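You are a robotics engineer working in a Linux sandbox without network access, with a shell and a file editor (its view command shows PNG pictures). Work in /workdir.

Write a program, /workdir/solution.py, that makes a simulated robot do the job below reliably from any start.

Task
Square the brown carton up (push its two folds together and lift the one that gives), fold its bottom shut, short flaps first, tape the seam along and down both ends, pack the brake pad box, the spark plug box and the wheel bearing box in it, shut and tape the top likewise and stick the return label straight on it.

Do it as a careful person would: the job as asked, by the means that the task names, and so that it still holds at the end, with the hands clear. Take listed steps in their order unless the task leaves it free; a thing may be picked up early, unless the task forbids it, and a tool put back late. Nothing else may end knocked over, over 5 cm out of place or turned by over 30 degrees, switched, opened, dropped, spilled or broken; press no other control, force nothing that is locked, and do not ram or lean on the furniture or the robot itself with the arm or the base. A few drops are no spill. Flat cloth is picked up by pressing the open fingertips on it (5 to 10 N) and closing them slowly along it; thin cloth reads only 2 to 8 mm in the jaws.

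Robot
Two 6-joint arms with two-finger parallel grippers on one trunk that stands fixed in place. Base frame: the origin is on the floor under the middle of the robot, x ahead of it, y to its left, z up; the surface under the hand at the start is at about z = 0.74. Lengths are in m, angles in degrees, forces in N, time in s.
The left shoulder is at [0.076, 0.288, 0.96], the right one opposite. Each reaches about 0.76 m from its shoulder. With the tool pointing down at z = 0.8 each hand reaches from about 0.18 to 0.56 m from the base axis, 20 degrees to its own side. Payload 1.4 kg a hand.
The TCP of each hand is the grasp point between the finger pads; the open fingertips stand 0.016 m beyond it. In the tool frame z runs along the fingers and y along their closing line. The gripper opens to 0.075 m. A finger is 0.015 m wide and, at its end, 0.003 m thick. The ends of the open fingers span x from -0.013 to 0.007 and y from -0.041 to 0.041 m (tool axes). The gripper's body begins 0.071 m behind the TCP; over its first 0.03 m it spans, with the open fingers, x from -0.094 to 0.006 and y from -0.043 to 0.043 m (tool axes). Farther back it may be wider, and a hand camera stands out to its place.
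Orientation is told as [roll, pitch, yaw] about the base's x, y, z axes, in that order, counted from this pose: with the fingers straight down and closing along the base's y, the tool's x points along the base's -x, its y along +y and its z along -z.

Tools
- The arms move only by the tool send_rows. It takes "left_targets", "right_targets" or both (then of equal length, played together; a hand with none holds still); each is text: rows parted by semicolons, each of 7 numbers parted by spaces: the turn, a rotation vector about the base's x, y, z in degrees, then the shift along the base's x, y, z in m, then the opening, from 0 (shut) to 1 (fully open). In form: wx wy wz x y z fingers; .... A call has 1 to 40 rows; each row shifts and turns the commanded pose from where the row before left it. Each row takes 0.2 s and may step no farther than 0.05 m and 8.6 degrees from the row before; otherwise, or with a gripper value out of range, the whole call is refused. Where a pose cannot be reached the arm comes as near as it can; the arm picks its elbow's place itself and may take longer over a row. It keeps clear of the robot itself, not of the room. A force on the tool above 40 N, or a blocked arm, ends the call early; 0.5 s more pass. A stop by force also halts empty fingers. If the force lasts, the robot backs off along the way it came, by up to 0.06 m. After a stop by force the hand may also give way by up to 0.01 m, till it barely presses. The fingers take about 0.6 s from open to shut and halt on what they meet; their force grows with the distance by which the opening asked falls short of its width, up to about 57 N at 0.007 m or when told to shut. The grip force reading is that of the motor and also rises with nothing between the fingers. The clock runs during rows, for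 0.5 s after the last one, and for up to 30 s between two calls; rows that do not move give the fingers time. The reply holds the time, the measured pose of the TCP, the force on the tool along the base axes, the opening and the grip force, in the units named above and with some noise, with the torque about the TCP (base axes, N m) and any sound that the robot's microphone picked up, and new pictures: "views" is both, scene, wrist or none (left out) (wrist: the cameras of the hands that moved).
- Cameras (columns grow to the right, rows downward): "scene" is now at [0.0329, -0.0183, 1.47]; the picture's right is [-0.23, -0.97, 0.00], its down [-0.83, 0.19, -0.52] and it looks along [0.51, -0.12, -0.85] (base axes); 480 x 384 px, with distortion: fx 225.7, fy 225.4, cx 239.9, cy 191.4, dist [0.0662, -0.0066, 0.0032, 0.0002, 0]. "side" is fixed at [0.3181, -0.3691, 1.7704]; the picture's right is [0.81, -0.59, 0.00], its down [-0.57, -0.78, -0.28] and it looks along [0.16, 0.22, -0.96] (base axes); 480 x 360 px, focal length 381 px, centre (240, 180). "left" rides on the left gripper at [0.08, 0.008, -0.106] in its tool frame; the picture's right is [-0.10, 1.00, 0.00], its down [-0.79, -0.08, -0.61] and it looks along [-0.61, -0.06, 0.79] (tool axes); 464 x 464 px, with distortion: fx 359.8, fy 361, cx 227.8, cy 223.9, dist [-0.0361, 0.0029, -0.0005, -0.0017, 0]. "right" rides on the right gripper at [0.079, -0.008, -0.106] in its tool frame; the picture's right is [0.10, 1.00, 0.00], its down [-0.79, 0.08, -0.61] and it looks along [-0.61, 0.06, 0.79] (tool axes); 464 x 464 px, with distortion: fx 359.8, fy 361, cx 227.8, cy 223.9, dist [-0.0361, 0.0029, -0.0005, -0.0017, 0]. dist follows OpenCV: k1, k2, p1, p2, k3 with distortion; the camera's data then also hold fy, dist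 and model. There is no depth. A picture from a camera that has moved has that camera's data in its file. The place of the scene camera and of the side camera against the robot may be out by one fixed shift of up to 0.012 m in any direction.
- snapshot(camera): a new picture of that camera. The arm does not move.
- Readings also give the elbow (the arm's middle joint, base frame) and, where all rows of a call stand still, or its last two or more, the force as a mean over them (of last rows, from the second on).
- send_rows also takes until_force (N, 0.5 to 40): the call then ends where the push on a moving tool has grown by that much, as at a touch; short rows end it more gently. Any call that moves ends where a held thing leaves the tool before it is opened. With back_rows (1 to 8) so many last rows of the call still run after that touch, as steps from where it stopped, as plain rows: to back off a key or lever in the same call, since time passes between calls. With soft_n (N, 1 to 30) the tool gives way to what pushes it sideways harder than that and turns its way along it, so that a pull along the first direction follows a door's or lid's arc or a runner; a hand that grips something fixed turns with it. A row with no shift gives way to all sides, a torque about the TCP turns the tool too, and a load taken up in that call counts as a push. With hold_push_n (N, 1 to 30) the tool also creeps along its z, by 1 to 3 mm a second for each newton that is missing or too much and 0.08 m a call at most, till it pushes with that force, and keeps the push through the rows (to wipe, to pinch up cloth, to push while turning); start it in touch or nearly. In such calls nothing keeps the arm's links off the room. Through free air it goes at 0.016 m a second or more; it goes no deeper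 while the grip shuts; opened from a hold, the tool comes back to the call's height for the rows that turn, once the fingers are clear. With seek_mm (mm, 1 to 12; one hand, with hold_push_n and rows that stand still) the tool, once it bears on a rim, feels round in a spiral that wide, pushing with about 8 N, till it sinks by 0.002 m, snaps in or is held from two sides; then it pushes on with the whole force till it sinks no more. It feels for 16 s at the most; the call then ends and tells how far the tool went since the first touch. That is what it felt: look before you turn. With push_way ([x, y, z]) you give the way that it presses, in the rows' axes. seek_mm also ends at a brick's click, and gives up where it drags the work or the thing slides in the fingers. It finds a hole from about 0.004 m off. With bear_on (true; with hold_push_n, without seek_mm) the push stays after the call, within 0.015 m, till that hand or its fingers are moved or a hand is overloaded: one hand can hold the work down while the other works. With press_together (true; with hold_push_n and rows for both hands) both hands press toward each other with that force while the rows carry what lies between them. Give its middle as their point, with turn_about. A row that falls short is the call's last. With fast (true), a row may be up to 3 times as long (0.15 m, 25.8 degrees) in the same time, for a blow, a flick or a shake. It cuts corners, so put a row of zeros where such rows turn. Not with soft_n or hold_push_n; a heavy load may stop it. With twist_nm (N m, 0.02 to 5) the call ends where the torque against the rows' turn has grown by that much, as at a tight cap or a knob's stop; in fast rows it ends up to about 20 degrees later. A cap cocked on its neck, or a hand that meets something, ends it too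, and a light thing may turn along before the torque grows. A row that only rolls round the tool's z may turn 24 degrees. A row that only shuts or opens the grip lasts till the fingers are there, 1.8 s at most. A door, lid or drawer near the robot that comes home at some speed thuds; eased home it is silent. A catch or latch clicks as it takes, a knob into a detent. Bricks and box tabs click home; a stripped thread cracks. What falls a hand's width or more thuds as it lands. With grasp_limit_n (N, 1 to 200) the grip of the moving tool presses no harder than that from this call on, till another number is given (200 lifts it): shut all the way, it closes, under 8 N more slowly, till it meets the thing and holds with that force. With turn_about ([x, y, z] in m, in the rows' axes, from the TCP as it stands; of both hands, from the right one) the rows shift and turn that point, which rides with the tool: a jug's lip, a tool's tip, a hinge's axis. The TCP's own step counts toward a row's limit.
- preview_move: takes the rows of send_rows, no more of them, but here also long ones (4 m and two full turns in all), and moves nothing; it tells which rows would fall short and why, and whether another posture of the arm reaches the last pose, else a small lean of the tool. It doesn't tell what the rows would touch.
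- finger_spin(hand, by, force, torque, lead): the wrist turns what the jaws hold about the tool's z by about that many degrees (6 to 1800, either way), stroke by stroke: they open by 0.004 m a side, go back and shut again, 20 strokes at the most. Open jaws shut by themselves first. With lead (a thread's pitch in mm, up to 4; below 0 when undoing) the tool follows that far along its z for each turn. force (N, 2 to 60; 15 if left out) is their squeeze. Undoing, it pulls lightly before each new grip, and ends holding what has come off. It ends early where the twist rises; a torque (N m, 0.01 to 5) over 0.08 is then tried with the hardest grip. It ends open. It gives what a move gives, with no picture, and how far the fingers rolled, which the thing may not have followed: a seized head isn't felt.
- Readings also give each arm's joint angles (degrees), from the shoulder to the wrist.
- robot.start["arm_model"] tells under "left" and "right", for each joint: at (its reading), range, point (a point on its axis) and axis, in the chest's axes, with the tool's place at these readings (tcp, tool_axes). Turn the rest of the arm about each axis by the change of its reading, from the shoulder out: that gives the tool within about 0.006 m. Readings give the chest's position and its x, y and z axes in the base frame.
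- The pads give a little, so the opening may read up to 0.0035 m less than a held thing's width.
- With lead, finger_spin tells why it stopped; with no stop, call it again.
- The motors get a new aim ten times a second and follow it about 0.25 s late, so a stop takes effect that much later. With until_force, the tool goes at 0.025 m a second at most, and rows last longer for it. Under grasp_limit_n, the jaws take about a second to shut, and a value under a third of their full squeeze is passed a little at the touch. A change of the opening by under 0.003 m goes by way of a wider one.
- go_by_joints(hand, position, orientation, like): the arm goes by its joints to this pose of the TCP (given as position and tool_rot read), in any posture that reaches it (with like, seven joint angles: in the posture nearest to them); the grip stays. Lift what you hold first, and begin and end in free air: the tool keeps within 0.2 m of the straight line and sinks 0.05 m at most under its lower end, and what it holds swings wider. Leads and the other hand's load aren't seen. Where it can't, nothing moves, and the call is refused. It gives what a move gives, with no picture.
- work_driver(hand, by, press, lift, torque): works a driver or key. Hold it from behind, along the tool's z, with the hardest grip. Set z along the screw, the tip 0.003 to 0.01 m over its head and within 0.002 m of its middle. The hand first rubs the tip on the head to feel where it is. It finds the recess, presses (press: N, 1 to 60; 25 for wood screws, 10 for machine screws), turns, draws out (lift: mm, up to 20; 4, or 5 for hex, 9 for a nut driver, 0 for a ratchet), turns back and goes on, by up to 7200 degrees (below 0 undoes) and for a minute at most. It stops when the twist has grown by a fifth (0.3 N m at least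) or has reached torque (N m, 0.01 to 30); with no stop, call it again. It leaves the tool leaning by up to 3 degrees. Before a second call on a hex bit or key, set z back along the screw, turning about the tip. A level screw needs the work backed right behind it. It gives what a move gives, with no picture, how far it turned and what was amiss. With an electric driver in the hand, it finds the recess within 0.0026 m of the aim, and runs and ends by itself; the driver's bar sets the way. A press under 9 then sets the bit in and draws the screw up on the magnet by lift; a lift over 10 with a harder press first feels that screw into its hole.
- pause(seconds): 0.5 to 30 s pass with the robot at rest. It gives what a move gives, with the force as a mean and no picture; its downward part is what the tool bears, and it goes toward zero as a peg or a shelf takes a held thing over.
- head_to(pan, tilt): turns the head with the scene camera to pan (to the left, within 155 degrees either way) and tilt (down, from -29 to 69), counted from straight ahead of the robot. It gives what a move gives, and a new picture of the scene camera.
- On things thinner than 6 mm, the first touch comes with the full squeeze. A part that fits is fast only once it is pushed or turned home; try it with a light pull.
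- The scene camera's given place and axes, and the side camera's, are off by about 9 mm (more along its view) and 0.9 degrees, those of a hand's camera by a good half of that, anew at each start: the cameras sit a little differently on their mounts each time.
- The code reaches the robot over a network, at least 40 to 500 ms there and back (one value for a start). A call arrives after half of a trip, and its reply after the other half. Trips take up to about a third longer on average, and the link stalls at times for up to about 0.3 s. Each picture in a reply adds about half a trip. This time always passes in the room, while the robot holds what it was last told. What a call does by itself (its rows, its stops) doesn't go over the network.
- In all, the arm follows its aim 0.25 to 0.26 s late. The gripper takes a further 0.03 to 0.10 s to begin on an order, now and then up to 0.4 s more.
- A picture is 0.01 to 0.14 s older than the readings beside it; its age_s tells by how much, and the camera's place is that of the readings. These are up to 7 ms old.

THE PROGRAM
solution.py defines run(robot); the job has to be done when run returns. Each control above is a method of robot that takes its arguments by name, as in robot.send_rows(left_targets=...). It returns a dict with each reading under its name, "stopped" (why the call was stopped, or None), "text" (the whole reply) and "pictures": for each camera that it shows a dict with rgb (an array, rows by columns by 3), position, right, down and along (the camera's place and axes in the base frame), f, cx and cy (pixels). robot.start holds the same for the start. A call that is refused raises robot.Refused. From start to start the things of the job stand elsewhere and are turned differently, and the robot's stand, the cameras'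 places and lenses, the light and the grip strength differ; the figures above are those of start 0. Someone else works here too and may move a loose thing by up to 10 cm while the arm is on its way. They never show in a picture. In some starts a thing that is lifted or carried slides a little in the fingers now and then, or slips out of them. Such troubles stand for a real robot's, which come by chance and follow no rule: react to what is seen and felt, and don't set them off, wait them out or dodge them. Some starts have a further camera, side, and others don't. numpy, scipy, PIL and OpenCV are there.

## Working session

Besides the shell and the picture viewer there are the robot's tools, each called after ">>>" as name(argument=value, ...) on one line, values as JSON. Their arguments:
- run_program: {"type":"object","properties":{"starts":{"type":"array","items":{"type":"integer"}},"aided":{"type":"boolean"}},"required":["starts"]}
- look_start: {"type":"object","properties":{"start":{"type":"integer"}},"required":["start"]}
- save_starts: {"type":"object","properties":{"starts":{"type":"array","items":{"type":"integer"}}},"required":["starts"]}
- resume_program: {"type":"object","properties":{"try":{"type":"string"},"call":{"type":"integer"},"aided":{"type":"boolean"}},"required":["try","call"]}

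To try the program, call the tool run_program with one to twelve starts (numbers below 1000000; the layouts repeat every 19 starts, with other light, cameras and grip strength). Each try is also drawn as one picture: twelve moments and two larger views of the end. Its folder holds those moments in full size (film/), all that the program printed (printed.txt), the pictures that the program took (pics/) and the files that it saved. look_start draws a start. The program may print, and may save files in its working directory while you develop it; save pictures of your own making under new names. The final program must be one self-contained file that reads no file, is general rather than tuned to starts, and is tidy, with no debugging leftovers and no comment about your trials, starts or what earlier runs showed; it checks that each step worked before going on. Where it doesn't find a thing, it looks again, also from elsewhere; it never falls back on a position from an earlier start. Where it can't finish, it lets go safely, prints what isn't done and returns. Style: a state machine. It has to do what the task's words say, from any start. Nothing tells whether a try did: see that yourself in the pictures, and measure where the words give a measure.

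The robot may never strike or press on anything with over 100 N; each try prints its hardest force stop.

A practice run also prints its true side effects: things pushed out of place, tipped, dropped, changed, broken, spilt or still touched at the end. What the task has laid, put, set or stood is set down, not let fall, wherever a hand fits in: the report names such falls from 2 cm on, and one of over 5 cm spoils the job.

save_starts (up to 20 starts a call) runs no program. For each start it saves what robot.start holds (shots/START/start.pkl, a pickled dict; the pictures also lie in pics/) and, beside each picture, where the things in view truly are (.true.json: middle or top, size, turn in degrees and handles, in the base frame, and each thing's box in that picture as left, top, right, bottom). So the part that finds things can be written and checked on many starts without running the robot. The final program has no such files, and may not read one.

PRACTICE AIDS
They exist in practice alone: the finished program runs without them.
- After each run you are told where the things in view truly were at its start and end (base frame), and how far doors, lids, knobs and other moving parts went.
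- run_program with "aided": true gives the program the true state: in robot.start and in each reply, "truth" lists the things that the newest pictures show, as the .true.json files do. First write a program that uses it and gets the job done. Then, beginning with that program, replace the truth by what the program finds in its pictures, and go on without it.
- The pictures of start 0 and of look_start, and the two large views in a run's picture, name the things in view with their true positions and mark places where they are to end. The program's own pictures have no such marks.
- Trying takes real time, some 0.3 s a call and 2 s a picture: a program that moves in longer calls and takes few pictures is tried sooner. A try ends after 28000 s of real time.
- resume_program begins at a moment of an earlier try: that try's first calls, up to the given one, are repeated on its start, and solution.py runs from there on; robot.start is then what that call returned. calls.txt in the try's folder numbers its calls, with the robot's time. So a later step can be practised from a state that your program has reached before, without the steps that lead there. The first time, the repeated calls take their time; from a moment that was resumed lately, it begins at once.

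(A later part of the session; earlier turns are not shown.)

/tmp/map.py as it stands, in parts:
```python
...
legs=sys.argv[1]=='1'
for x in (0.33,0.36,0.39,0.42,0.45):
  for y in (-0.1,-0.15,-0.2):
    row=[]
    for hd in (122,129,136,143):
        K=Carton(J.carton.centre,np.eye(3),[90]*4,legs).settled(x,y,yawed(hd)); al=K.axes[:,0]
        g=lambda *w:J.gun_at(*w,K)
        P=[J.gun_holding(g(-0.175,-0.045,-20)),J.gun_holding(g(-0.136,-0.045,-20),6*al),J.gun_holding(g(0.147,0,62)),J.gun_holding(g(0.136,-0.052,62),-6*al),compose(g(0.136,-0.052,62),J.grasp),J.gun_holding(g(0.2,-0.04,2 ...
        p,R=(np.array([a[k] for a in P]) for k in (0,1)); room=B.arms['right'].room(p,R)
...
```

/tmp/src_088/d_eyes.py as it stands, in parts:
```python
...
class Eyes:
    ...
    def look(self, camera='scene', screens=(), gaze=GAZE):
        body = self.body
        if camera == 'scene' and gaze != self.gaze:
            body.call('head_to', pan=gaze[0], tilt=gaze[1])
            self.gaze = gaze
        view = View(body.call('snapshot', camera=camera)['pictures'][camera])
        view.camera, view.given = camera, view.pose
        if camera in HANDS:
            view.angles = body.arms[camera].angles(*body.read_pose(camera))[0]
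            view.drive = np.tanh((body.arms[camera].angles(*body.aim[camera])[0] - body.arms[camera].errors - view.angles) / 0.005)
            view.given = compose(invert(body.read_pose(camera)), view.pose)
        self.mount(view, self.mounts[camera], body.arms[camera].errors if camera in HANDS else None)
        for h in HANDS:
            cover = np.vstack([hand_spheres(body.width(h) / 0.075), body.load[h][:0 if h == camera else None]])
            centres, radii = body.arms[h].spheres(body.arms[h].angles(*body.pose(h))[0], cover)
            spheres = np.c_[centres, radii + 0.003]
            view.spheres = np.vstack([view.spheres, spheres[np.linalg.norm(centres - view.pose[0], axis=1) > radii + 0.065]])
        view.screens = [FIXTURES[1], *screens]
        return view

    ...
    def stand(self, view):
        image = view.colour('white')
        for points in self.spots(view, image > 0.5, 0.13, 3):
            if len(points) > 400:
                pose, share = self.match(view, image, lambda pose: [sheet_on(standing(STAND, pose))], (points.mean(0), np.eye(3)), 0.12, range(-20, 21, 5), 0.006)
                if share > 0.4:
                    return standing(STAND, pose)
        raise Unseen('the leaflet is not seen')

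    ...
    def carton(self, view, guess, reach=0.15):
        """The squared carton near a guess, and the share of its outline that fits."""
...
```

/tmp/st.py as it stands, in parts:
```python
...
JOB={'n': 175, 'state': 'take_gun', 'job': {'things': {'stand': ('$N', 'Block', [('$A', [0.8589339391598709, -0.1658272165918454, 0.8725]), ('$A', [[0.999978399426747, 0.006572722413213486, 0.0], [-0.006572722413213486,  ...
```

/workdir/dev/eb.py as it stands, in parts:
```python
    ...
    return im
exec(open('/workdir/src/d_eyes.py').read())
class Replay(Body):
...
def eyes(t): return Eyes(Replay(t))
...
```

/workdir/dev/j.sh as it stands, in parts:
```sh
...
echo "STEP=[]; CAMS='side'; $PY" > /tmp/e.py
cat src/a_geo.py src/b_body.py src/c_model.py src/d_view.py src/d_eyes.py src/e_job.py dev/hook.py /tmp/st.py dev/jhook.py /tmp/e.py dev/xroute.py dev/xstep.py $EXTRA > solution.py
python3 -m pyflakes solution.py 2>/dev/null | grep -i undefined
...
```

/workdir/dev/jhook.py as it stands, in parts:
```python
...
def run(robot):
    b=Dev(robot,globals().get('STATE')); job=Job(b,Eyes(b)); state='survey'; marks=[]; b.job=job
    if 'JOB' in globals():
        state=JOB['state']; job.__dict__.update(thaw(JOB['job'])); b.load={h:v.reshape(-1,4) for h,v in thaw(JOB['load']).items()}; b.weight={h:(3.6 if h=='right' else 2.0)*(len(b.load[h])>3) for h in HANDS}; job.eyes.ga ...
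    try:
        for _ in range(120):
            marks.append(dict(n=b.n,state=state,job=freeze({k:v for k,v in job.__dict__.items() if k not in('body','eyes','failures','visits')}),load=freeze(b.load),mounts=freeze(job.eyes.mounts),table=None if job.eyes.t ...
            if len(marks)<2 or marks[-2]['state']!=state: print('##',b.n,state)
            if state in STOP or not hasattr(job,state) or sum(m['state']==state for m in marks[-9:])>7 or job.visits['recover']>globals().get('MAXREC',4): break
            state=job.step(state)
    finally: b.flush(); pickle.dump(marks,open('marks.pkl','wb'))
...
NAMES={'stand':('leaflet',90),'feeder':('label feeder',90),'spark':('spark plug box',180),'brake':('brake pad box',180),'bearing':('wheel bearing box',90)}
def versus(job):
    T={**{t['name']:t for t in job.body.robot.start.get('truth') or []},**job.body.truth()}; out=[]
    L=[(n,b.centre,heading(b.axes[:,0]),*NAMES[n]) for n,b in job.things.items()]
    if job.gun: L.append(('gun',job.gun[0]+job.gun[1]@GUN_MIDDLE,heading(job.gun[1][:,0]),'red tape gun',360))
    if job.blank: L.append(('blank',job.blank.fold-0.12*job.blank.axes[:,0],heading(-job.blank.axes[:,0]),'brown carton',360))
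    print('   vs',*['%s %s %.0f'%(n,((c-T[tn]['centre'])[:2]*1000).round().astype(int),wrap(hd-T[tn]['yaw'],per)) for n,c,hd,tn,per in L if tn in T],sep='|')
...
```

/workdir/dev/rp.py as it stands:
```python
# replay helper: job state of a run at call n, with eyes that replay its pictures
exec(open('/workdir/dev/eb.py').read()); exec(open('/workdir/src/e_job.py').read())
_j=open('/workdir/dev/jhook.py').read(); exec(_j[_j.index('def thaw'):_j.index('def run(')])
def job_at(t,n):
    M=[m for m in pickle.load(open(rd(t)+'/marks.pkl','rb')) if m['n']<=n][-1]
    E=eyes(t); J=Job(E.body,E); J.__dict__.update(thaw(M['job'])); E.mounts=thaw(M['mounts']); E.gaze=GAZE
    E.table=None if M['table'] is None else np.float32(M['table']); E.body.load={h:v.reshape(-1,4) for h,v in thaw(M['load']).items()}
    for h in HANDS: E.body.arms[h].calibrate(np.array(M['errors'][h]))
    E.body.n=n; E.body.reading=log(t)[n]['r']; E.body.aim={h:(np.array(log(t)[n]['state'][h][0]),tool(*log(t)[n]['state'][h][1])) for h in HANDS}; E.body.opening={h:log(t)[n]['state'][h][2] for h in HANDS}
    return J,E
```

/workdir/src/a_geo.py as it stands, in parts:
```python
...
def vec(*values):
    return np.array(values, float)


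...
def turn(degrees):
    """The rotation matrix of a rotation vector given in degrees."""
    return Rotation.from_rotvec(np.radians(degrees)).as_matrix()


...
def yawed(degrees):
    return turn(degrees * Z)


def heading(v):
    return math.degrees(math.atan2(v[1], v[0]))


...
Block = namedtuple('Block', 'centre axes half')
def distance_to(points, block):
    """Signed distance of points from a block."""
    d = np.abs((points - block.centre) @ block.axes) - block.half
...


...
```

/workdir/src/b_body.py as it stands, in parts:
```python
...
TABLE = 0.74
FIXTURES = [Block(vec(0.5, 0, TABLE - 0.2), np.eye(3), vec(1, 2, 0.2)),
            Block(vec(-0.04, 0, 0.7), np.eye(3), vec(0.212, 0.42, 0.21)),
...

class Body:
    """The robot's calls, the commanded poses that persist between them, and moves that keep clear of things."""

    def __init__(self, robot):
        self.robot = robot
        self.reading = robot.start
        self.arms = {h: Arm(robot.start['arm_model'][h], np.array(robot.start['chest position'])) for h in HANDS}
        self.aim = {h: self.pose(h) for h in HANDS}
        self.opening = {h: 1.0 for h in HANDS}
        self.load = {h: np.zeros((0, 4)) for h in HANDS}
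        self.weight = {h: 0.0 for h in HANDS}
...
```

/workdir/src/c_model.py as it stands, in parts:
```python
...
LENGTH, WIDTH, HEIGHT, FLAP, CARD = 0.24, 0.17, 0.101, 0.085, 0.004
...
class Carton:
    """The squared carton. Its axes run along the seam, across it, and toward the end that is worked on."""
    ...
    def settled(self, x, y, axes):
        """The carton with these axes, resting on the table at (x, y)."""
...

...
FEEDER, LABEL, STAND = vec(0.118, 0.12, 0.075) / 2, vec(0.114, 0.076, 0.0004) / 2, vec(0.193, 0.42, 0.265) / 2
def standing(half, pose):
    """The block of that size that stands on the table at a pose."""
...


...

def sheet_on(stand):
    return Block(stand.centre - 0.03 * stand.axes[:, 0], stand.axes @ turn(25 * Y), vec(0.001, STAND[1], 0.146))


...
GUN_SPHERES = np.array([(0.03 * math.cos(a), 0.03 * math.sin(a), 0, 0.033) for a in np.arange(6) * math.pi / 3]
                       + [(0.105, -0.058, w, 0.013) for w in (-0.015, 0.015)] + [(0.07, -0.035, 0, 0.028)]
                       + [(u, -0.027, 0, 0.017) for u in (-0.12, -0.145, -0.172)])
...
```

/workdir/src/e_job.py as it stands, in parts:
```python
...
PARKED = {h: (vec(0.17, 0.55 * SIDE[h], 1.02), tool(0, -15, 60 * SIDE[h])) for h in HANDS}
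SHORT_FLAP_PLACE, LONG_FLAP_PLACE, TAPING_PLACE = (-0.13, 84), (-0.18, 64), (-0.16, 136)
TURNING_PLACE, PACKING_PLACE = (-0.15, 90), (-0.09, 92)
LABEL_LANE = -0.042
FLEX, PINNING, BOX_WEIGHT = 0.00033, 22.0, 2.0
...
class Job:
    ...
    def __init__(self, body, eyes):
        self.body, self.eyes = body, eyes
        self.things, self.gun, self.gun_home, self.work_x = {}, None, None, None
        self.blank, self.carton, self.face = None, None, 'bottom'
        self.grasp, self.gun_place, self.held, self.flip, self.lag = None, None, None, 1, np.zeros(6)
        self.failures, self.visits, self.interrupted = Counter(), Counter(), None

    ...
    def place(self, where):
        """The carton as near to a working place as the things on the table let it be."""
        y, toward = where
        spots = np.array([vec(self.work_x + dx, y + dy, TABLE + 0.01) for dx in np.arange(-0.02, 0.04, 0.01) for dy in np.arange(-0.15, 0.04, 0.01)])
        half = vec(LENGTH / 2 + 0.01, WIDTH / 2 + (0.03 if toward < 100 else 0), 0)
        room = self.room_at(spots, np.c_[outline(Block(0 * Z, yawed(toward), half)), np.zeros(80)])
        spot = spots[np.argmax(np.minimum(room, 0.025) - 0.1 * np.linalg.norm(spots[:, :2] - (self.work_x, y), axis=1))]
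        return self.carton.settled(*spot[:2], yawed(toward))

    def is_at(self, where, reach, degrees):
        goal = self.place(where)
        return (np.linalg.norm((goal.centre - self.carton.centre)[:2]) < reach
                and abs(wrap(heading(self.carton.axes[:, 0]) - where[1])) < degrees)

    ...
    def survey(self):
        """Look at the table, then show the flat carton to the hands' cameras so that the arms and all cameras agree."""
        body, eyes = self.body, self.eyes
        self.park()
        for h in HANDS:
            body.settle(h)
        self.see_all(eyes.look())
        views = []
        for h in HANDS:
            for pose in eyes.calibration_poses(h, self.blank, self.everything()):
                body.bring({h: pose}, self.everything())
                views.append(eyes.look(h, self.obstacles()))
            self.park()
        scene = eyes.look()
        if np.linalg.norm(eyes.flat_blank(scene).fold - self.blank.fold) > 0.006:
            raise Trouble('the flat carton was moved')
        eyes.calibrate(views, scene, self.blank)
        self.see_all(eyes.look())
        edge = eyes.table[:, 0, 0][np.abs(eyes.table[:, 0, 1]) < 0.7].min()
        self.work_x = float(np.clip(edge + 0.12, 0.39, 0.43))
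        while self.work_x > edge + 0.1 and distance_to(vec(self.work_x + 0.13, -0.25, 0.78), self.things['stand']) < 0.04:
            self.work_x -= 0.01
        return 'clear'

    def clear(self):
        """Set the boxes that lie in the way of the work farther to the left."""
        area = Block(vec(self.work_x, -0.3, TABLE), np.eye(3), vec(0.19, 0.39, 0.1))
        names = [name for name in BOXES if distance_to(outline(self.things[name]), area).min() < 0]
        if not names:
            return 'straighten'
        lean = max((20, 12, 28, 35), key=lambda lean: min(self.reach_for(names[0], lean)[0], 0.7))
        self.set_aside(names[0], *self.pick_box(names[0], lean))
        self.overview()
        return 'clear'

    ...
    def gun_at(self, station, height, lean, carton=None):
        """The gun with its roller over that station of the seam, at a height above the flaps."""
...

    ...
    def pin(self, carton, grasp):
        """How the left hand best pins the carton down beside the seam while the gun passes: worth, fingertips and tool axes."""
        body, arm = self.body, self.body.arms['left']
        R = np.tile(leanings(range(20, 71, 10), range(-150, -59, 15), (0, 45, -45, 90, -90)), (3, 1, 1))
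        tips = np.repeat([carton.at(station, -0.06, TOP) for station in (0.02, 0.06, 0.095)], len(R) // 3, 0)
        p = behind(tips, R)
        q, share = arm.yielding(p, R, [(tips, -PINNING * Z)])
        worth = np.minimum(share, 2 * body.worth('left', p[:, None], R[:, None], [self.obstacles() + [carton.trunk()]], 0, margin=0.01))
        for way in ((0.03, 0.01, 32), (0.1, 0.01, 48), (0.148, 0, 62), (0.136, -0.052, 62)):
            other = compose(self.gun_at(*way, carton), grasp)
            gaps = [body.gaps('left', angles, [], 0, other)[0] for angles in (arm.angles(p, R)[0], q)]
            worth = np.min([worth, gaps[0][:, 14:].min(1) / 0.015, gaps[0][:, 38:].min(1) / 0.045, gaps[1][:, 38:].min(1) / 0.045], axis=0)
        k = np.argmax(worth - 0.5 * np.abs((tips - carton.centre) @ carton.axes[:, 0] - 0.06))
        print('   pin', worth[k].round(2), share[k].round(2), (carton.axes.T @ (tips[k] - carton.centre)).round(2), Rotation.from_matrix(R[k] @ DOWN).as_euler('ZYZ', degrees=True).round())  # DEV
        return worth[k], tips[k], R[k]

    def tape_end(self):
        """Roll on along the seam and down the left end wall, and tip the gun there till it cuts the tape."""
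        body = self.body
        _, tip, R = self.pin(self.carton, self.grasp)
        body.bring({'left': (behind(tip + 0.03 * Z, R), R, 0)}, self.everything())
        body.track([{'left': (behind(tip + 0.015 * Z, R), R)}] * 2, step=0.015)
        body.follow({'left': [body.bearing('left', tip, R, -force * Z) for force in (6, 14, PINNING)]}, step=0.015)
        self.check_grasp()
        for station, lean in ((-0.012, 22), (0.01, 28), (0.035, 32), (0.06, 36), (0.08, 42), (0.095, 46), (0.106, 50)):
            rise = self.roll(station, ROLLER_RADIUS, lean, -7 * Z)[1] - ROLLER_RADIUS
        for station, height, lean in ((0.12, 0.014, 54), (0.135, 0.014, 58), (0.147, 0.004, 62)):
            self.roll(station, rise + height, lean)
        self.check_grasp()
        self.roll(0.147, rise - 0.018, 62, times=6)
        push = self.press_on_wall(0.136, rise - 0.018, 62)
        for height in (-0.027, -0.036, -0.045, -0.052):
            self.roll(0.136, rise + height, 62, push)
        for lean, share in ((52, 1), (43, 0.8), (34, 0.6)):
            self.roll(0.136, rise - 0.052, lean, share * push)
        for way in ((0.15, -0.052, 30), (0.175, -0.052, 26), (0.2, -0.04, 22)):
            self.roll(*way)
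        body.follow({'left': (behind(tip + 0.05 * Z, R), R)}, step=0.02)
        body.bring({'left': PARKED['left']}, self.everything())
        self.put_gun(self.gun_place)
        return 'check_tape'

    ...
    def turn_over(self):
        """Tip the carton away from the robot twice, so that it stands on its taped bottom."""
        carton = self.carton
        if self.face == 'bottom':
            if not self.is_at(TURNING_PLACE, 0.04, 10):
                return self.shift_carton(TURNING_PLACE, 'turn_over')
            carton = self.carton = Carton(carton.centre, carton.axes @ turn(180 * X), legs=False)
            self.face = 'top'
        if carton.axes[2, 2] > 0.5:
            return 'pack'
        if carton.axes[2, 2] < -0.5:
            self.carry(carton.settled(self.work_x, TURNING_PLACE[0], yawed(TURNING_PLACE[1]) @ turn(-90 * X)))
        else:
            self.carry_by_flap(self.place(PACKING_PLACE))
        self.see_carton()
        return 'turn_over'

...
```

View /workdir/v/a.png

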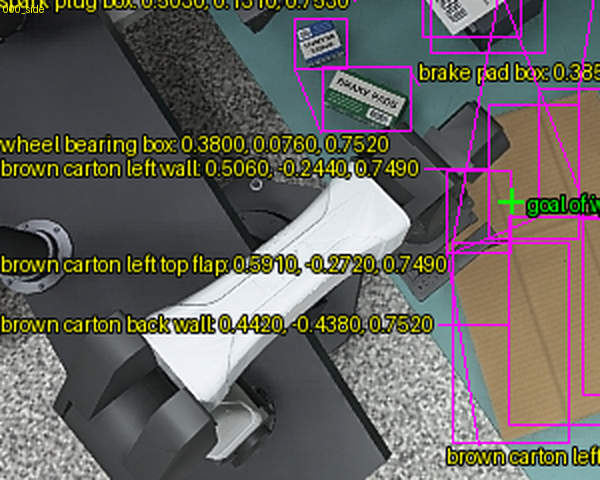

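```bash
cd /workdir; python3 - <<'E'
p='src/b_body.py'; s=open(p).read()
a=s.index('FIXTURES = ['); b=s.index('\n\nclass Body')
s=s[:a]+'''DECK, MAST, HEAD = (Block(vec(*centre), np.eye(3), vec(*half)) for centre, half in (
    ((-0.04, 0, 0.7), (0.206, 0.42, 0.165)), ((-0.06, 0, 1.2), (0.045, 0.04, 0.35)), ((-0.01, 0, 1.43), (0.09, 0.09, 0.12))))
FIXTURES = [Block(vec(0.5, 0, TABLE - 0.2), np.eye(3), vec(1, 2, 0.2)), DECK, MAST, HEAD]
'''+s[b:]
open(p,'w').write(s)
p='src/d_eyes.py'; s=open(p).read(); s=s.replace('FIXTURES[1]','DECK'); open(p,'w').write(s)
E
grep -n "FIXTURES" src/*.py | cut -c1-120
sed -i 's/for x in (0.33,0.36,0.39,0.42,0.45)/for x in (0.34,0.37,0.4,0.43)/; s/(122,129,136,143)/(120,125,130,135)/; s/(-0.1,-0.15,-0.2)/(-0.13,-0.17,-0.21)/; s/,62)/,60)/g; s/(0.2,-0.04,22)/(0.18,-0.05,28)/' /tmp/map.py
(python3 /tmp/map.py 1 > /tmp/m1.txt &  python3 /tmp/map.py 0 > /tmp/m0.txt; wait); cat /tmp/m1.txt; echo; cat /tmp/m0.txt
```

```text
src/b_body.py:14:FIXTURES = [Block(vec(0.5, 0, TABLE - 0.2), np.eye(3), vec(1, 2, 0.2)), DECK, MAST, HEAD]
src/b_body.py:129:        gap = np.min([distance_to(centres, block) for block in blocks + FIXTURES], axis=0)
0.34 -0.13  17  -3 g  8 p0.1 c1.4 1.4 |  14  -2 g-13 p0.6 c1.1 1.4 |  12   0 g-30 p0.9 c1.1 1.3 |  10   0 g-43 p1.0 c1.1 1.1
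0.34 -0.17  12  -3 g  3 p0.6 c1.4 1.4 |  10  -2 g-15 p0.9 c1.1 1.3 |   8  -1 g-34 p1.0 c1.1 0.9 |   7  -1 g-50 p1.0 c1.1 0.8
0.34 -0.21   8  -3 g  3 p0.9 c1.4 1.3 |   7  -3 g-14 p1.0 c1.1 0.8 |   6  -2 g-39 p1.0 c1.1 0.8 |   5  -2 g-63 p1.0 c1.1 0.8
0.37 -0.13  18   0 g 31 p-0.0 c1.4 1.4 |  16   1 g 11 p0.4 c1.4 1.4 |  13   3 g -4 p0.9 c1.1 1.3 |  11   4 g-20 p1.0 c1.1 0.8
0.37 -0.17  14   0 g 29 p0.4 c1.4 1.4 |  11   1 g 11 p0.8 c1.4 1.3 |   9   2 g -4 p1.0 c1.1 0.8 |   8   3 g-25 p1.0 c1.1 0.8
0.37 -0.21  10   0 g 29 p0.7 c1.4 1.1 |   8   0 g 11 p0.9 c1.4 0.8 |   7   1 g -8 p1.0 c1.1 0.8 |   5   2 g-27 p1.0 c1.1 0.8
0.4 -0.13  20   3 g 49 p-0.1 c1.4 1.4 |  17   5 g 36 p0.4 c1.4 1.3 |  14   7 g 20 p0.8 c1.4 1.0 |  12   9 g  7 p1.0 c1.3 0.8
0.4 -0.17  15   3 g 50 p0.2 c1.4 1.3 |  13   5 g 36 p0.7 c1.4 0.9 |  11   7 g 20 p1.0 c1.4 0.8 |   8   9 g  8 p1.0 c1.3 0.8
0.4 -0.21  11   4 g 50 p0.4 c1.4 0.8 |   9   5 g 35 p0.8 c1.4 0.8 |   8   7 g 25 p1.0 c1.4 0.8 |   0   8 g  7 p1.0 c1.3 0.7
0.43 -0.13  21   6 g 67 p-0.3 c1.4 1.3 |  18   9 g 56 p0.2 c1.4 1.3 |  15  11 g 44 p0.6 c1.4 0.8 |  12  14 g 31 p1.0 c1.4 0.8
0.43 -0.17  17   7 g 67 p-0.2 c1.4 1.3 |  14  10 g 58 p0.4 c1.4 0.8 |  11  12 g 44 p0.9 c1.4 0.8 |   3  14 g 35 p1.0 c1.4 0.7
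0.43 -0.21  13   8 g 66 p0.0 c1.4 0.8 |  11  10 g 59 p0.6 c1.4 0.8 |   7  12 g 50 p0.9 c1.4 0.8 |   0  15 g 39 p1.0 c1.4 0.7

0.34 -0.13  17  -3 g  7 p0.2 c1.0 1.4 |  14  -2 g-12 p0.6 c0.8 1.4 |  12   0 g-31 p0.9 c0.8 1.4 |  10   0 g-43 p1.0 c0.8 1.4
0.34 -0.17  12  -3 g  3 p0.6 c1.0 1.4 |  10  -2 g-15 p1.0 c0.8 1.4 |   8  -1 g-34 p1.0 c0.8 1.4 |   7  -1 g-50 p1.0 c0.8 1.1
0.34 -0.21   8  -3 g  3 p1.0 c1.0 1.4 |   7  -3 g-15 p1.0 c0.8 1.4 |   6  -2 g-39 p1.0 c0.8 1.0 |   5  -2 g-62 p1.0 c0.8 0.8
0.37 -0.13  18   0 g  9 p0.2 c1.4 1.4 |  16   1 g  9 p0.6 c1.3 1.4 |  13   3 g -4 p1.0 c0.8 1.4 |  11   4 g-20 p1.0 c0.8 1.3
0.37 -0.17  14   0 g  9 p0.6 c1.4 1.4 |  11   1 g  9 p0.9 c1.3 1.4 |   9   2 g -4 p1.0 c0.8 1.3 |   8   3 g-26 p1.0 c0.8 0.8
0.37 -0.21  10   0 g  9 p0.9 c1.4 1.4 |   8   0 g  9 p1.0 c1.3 1.2 |   7   1 g -8 p1.0 c0.8 0.8 |   5   2 g-27 p1.0 c0.8 0.8
0.4 -0.13  20   3 g  9 p0.2 c1.4 1.4 |  17   5 g  9 p0.6 c1.4 1.4 |  14   7 g  9 p0.9 c1.4 1.3 |  12   9 g  7 p1.0 c1.0 0.8
0.4 -0.17  15   3 g  9 p0.5 c1.4 1.4 |  13   5 g  9 p0.8 c1.4 1.3 |  11   7 g  9 p1.0 c1.4 0.8 |   8   9 g  8 p1.0 c1.0 0.8
0.4 -0.21  11   4 g  9 p0.7 c1.4 1.3 |   9   5 g  9 p1.0 c1.4 0.8 |   8   7 g  9 p1.0 c1.4 0.8 |   6   8 g  7 p1.0 c1.0 0.8
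0.43 -0.13  21   6 g 18 p0.1 c1.4 1.4 |  18   9 g 12 p0.6 c1.4 1.3 |  15  11 g  9 p0.9 c1.4 0.8 |  12  14 g  9 p1.0 c1.4 0.8
0.43 -0.17  17   7 g 18 p0.4 c1.4 1.3 |  14  10 g 12 p0.7 c1.4 1.0 |  11  12 g  9 p1.0 c1.4 0.8 |   9  14 g  9 p1.0 c1.4 0.8
0.43 -0.21  13   8 g 18 p0.4 c1.4 0.9 |  11  10 g 12 p0.7 c1.4 0.8 |   8  12 g  9 p1.0 c1.4 0.8 |   7  15 g  9 p1.0 c1.4 0.8
```

```bash
cd /workdir; python3 - <<'E'
import re
p='src/e_job.py'; s=open(p).read()
s=s.replace('''SHORT_FLAP_PLACE, LONG_FLAP_PLACE, TAPING_PLACE = (-0.13, 84), (-0.18, 64), (-0.16, 136)
TURNING_PLACE, PACKING_PLACE = (-0.15, 90), (-0.09, 92)
''','''WORK_PLACES = {'short flaps': (-0.13, 84), 'long flaps': (-0.18, 64), 'turning': (-0.15, 90), 'packing': (-0.09, 92)}
TAPING_PLACES = np.array([(0.34, -0.21, 120), (0.37, -0.205, 124), (0.4, -0.185, 130), (0.43, -0.17, 132), (0.46, -0.15, 134)])
''')
s=s.replace("self.things, self.gun, self.gun_home, self.work_x = {}, None, None, None","self.things, self.gun, self.gun_home, self.work_x, self.places = {}, None, None, None, {}")
s=s.replace('''        y, toward = where
        spots = np.array([vec(self.work_x + dx, y + dy,''','''        x, y, toward = self.places[where]
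        spots = np.array([vec(x + dx, y + dy,''')
s=s.replace("spots[:, :2] - (self.work_x, y)","spots[:, :2] - (x, y)")
s=s.replace("heading(self.carton.axes[:, 0]) - where[1]","heading(self.carton.axes[:, 0]) - self.places[where][2]")
s=s.replace("carton.settled(self.work_x, TURNING_PLACE[0], yawed(TURNING_PLACE[1]) @ turn(-90 * X))","carton.settled(*self.places['turning'][:2], yawed(90) @ turn(-90 * X))")
for a,b in (('SHORT_FLAP_PLACE',"'short flaps'"),('LONG_FLAP_PLACE',"'long flaps'"),('TURNING_PLACE',"'turning'"),('PACKING_PLACE',"'packing'")): s=s.replace(a,b)
s=re.sub(r'TAPING_PLACE\b',"'taping'",s)
a=s.index("        edge = eyes.table[:, 0, 0]"); b=s.index("    def clear(self):")
s=s[:a]+'''        self.plan_places()
        return 'clear'

    def plan_places(self):
        """Choose where the carton is worked on: on the table, and with room for the tape gun before the leaflet's stand."""
        table, stand = self.eyes.table[:, 0], self.things['stand']
        edge = float(table[np.abs(table[:, 1]) < 0.7, 0].min())
        self.work_x = float(np.clip(edge + 0.12, 0.39, 0.43))
        while self.work_x > edge + 0.1 and distance_to(vec(self.work_x + 0.13, -0.25, 0.76), stand) < 0.04:
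            self.work_x -= 0.01
        self.places = {name: (self.work_x, *place) for name, place in WORK_PLACES.items()}
        for x in np.arange(np.clip(edge + 0.135, 0.405, 0.45), 0.335, -0.005):
            place = self.places['taping'] = [float(np.interp(x, TAPING_PLACES[:, 0], column)) for column in TAPING_PLACES.T]
            hub, axes = self.gun_at(-0.17, -0.05, -20, Carton(vec(*place[:2], TABLE + HEIGHT / 2), yawed(place[2])))
            if (distance_to(hub + GUN_SPHERES[:, :3] @ axes.T, stand) - GUN_SPHERES[:, 3]).min() > 0.03:
                break

'''+s[b:]
s=s.replace("(0.148, 0, 62), (0.136, -0.052, 62)","(0.148, 0, 60), (0.136, -0.052, 60)").replace("(0.12, 0.014, 54), (0.135, 0.014, 58), (0.147, 0.004, 62)","(0.12, 0.014, 53), (0.135, 0.014, 57), (0.147, 0.004, 60)").replace("rise - 0.018, 62","rise - 0.018, 60").replace("rise + height, 62","rise + height, 60")
s=s.replace("((0.15, -0.052, 30), (0.175, -0.052, 26), (0.2, -0.04, 22))","((0.15, -0.052, 31), (0.165, -0.05, 29), (0.185, -0.04, 27))")
open(p,'w').write(s)
p='src/c_model.py'; s=open(p).read()
s=s.replace('''def sheet_on(stand):
    return Block(stand.centre - 0.03 * stand.axes[:, 0], stand.axes @ turn(25 * Y), vec(0.001, STAND[1], 0.146))
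''','''def sheet_on(stand, depth=0.002):
    """The leaflet that leans on its stand, as a slab that reaches that far back."""
    axes = stand.axes @ turn(25 * Y)
    return Block(stand.centre - 0.03 * stand.axes[:, 0] + depth / 2 * axes[:, 0], axes, vec(depth / 2, STAND[1], 0.146))
''')
open(p,'w').write(s)
p='src/d_eyes.py'; s=open(p).read()
s=s.replace("                    return standing(STAND, pose)\n","                    return sheet_on(standing(STAND, pose), 0.12)\n")
open(p,'w').write(s)
p='dev/jhook.py'; s=open(p).read()
s=s.replace("b.random=np.random.default_rng(JOB['n'])","b.random=np.random.default_rng(JOB['n']); job.places or not job.work_x or job.plan_places()")
s=s.replace("L=[(n,b.centre,heading(b.axes[:,0]),*NAMES[n]) for n,b in job.things.items()]","L=[(n,b.centre,heading(b.axes[:,0]),*NAMES[n]) for n,b in job.things.items() if n!='stand']")
open(p,'w').write(s)
E
grep -n "'stand'" src/*.py | cut -c1-170
PY="ROLLS=1; MAXREC=0" dev/j.sh 085 175 "turn_over"
```

```text
src/e_job.py:45:        self.things = {'stand': eyes.stand(view), 'feeder': eyes.feeder(view), **{name: eyes.box(view, name) for name in BOXES}}
src/e_job.py:53:            if name != 'stand' and self.eyes.has_left(view, [block._replace(half=0.9 * block.half)]):
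src/e_job.py:236:        table, stand = self.eyes.table[:, 0], self.things['stand']
src/e_job.py:489:        middle, blocks = hub + axes @ GUN_MIDDLE, [self.things['stand'], Block(vec(self.work_x, -0.2, TABLE), np.eye(3), vec(0.15, 0.19, 0.2))]
```

>>> resume_program(try="085_start14", call=175, aided=true)

```text
start 14: the program ran to its end; ended at 533 s after 76 calls; force stops 0; side effects: none; picture: runs/093_start14/film.png
truly, at the start (base frame, m): brown carton middle [0.46, -0.06, 0.742], turned -90.0 degrees; brake pad box middle [0.321, 0.267, 0.757], turned -93.0 degrees; brown carton inside top [0.415, -0.06, 0.828], turned -90.0 degrees; spark plug box middle [0.365, 0.119, 0.753], turned -65.0 degrees; wheel bearing box middle [0.545, 0.323, 0.752], turned 61.0 degrees; return label middle [0.585, 0.19, 0.815], turned -90.0 degrees; brown carton front bottom flap middle [0.366, -0.06, 0.742], turned to 0.0 degrees (shut 90.0, open 0.0); brown carton left bottom flap middle [0.37, -0.025, 0.749], turned to 0.0 degrees (shut 90.0, open 0.0); brown carton back bottom flap middle [0.366, -0.23, 0.752], turned to 0.0 degrees (shut 90.0, open 0.0); brown carton left wall middle [0.46, -0.025, 0.749], turned to 2.0 degrees (shut 90.0, open 0.0); brown carton back wall middle [0.46, -0.23, 0.752], turned to 178.0 degrees (shut 90.0, open 0.0); brown carton left top flap middle [0.55, -0.025, 0.749], turned to 0.0 degrees (shut 90.0, open 0.0); brown carton front top flap middle [0.554, -0.06, 0.742], turned to 0.0 degrees (shut 90.0, open 0.0); label feeder middle [0.611, 0.19, 0.777], turned -90.0 degrees; brown carton back top flap middle [0.554, -0.23, 0.752], turned to 0.0 degrees (shut 90.0, open 0.0)
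truly, at the end (base frame, m): brown carton middle [0.339, -0.234, 0.876], turned -47.0 degrees; brake pad box middle [0.321, 0.267, 0.757], turned -93.0 degrees; brown carton inside top [0.403, -0.175, 0.921], turned -47.0 degrees; spark plug box middle [0.431, 0.181, 0.753], turned -65.0 degrees; wheel bearing box middle [0.545, 0.323, 0.752], turned 61.0 degrees; return label middle [0.585, 0.19, 0.815], turned -90.0 degrees; brown carton front bottom flap middle [0.371, -0.205, 0.927], turned to 90.3 degrees (shut 90.0, open 0.0); brown carton front top flap middle [0.339, -0.234, 0.783], turned to 0.1 degrees (shut 90.0, open 0.0); yellow filter element middle [0.02, 0.875, 0.769], turned 0.0 degrees; brown carton right bottom flap middle [0.46, -0.234, 0.921], turned to 93.3 degrees (shut 90.0, open 0.0); red tape gun middle [0.525, -0.508, 0.769], turned 39.0 degrees
truly, parts that move: brown carton front bottom flap turns from 90 (shut) to 0 (open) degrees: 0 at the start, 0 to 90.4 on the way, 90.3 at the end; brown carton left bottom flap turns from 90 (shut) to 0 (open) degrees: 0 at the start, 0 to 93.6 on the way, 93.5 at the end; brown carton back bottom flap turns from 90 (shut) to 0 (open) degrees: 0 at the start, 0 to 90.4 on the way, 89.8 at the end; brown carton left wall turns from 90 (shut) to 0 (open) degrees: 2 at the start, 2 to 90.6 on the way, 87.7 at the end; brown carton back wall turns from 90 (shut) to 0 (open) degrees: 178 at the start, 89.4 to 178 on the way, 92.3 at the end; brown carton left top flap turns from 90 (shut) to 0 (open) degrees: 0 at the start, 0 to 0 on the way, 0 at the end; brown carton front top flap turns from 90 (shut) to 0 (open) degrees: 0 at the start, -0.7 to 0.1 on the way, 0.1 at the end; brown carton back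 top flap turns from 90 (shut) to 0 (open) degrees: 0 at the start, 0 to 1.1 on the way, 1 at the end
## 175 take_gun
   clasp 0.8 [(array([-0.91, -0.  , -0.42]), 0.65), (array([ 0.57, -0.77, -0.28]), 0)] [0. 0. 0.]
   K 187 [ 405 -184] 132 [91 92 55 59] | true [ 341 -233] -47 fbf 53 rbf 93
   close tape gun 0.99
   in hand [ 0.0109 -0.0024 -2.1083] 0.85
   close tape gun 0.93
## 213 tape
   in hand [0.0013 0.0012 0.8165] 0.88
222 -165 0 -48 a-20 F -4 -3 L 5 0 17
223 -151 4 -43 a-20 F -4 -3 L 5 0 17
224 -136 -1 -44 a-20 F -6 -3 L 5 0 17
225 -134 -2 -44 a-20 F -3 -4 L 4 0 18
226 -133 -2 -44 a-20 F -5 -5 L 4 -1 18
227 -131 -2 -44 a-20 F -6 -5 L 4 0 18
228 -130 -1 -43 a-20 F -9 -3 L 4 0 17
229 -129 -1 -43 a-20 F -10 -3 L 5 0 18
230 -127 0 -42 a-21 F -8 -6 L 5 0 18
>231 rip 231 -126 3 -31 a-21 F -9 -5 L 5 1 17
232 -126 2 -23 a-20 F -8 -6 L 6 0 18
>233 rip 233 -131 1 -7 a-18 F -4 -5 L 4 0 16
234 -128 -1 20 a-11 F -3 -2 L 4 0 16
235 -123 1 26 a-1 F -3 -1 L 4 0 16
236 -116 1 27 a7 F -2 -2 L 4 -1 17
237 -107 0 20 a14 F -2 -2 L 4 1 17
   in hand [-0.0003 -0.0021  0.9807] 0.36
Trouble in tape: the tape gun has moved in the hand ['tape:1815', 'check_grasp:1717', 'gun_in_hand:1158'].
## 238 recover
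>240 rip >242 snap    in hand [ 0.0016 -0.0002 -3.2228] 0.76
   K 251 [ 405 -185] 132 [90 90 90 90] | true [ 339 -234] -47 fbf 90 rbf 93
## 251 take_gun
```

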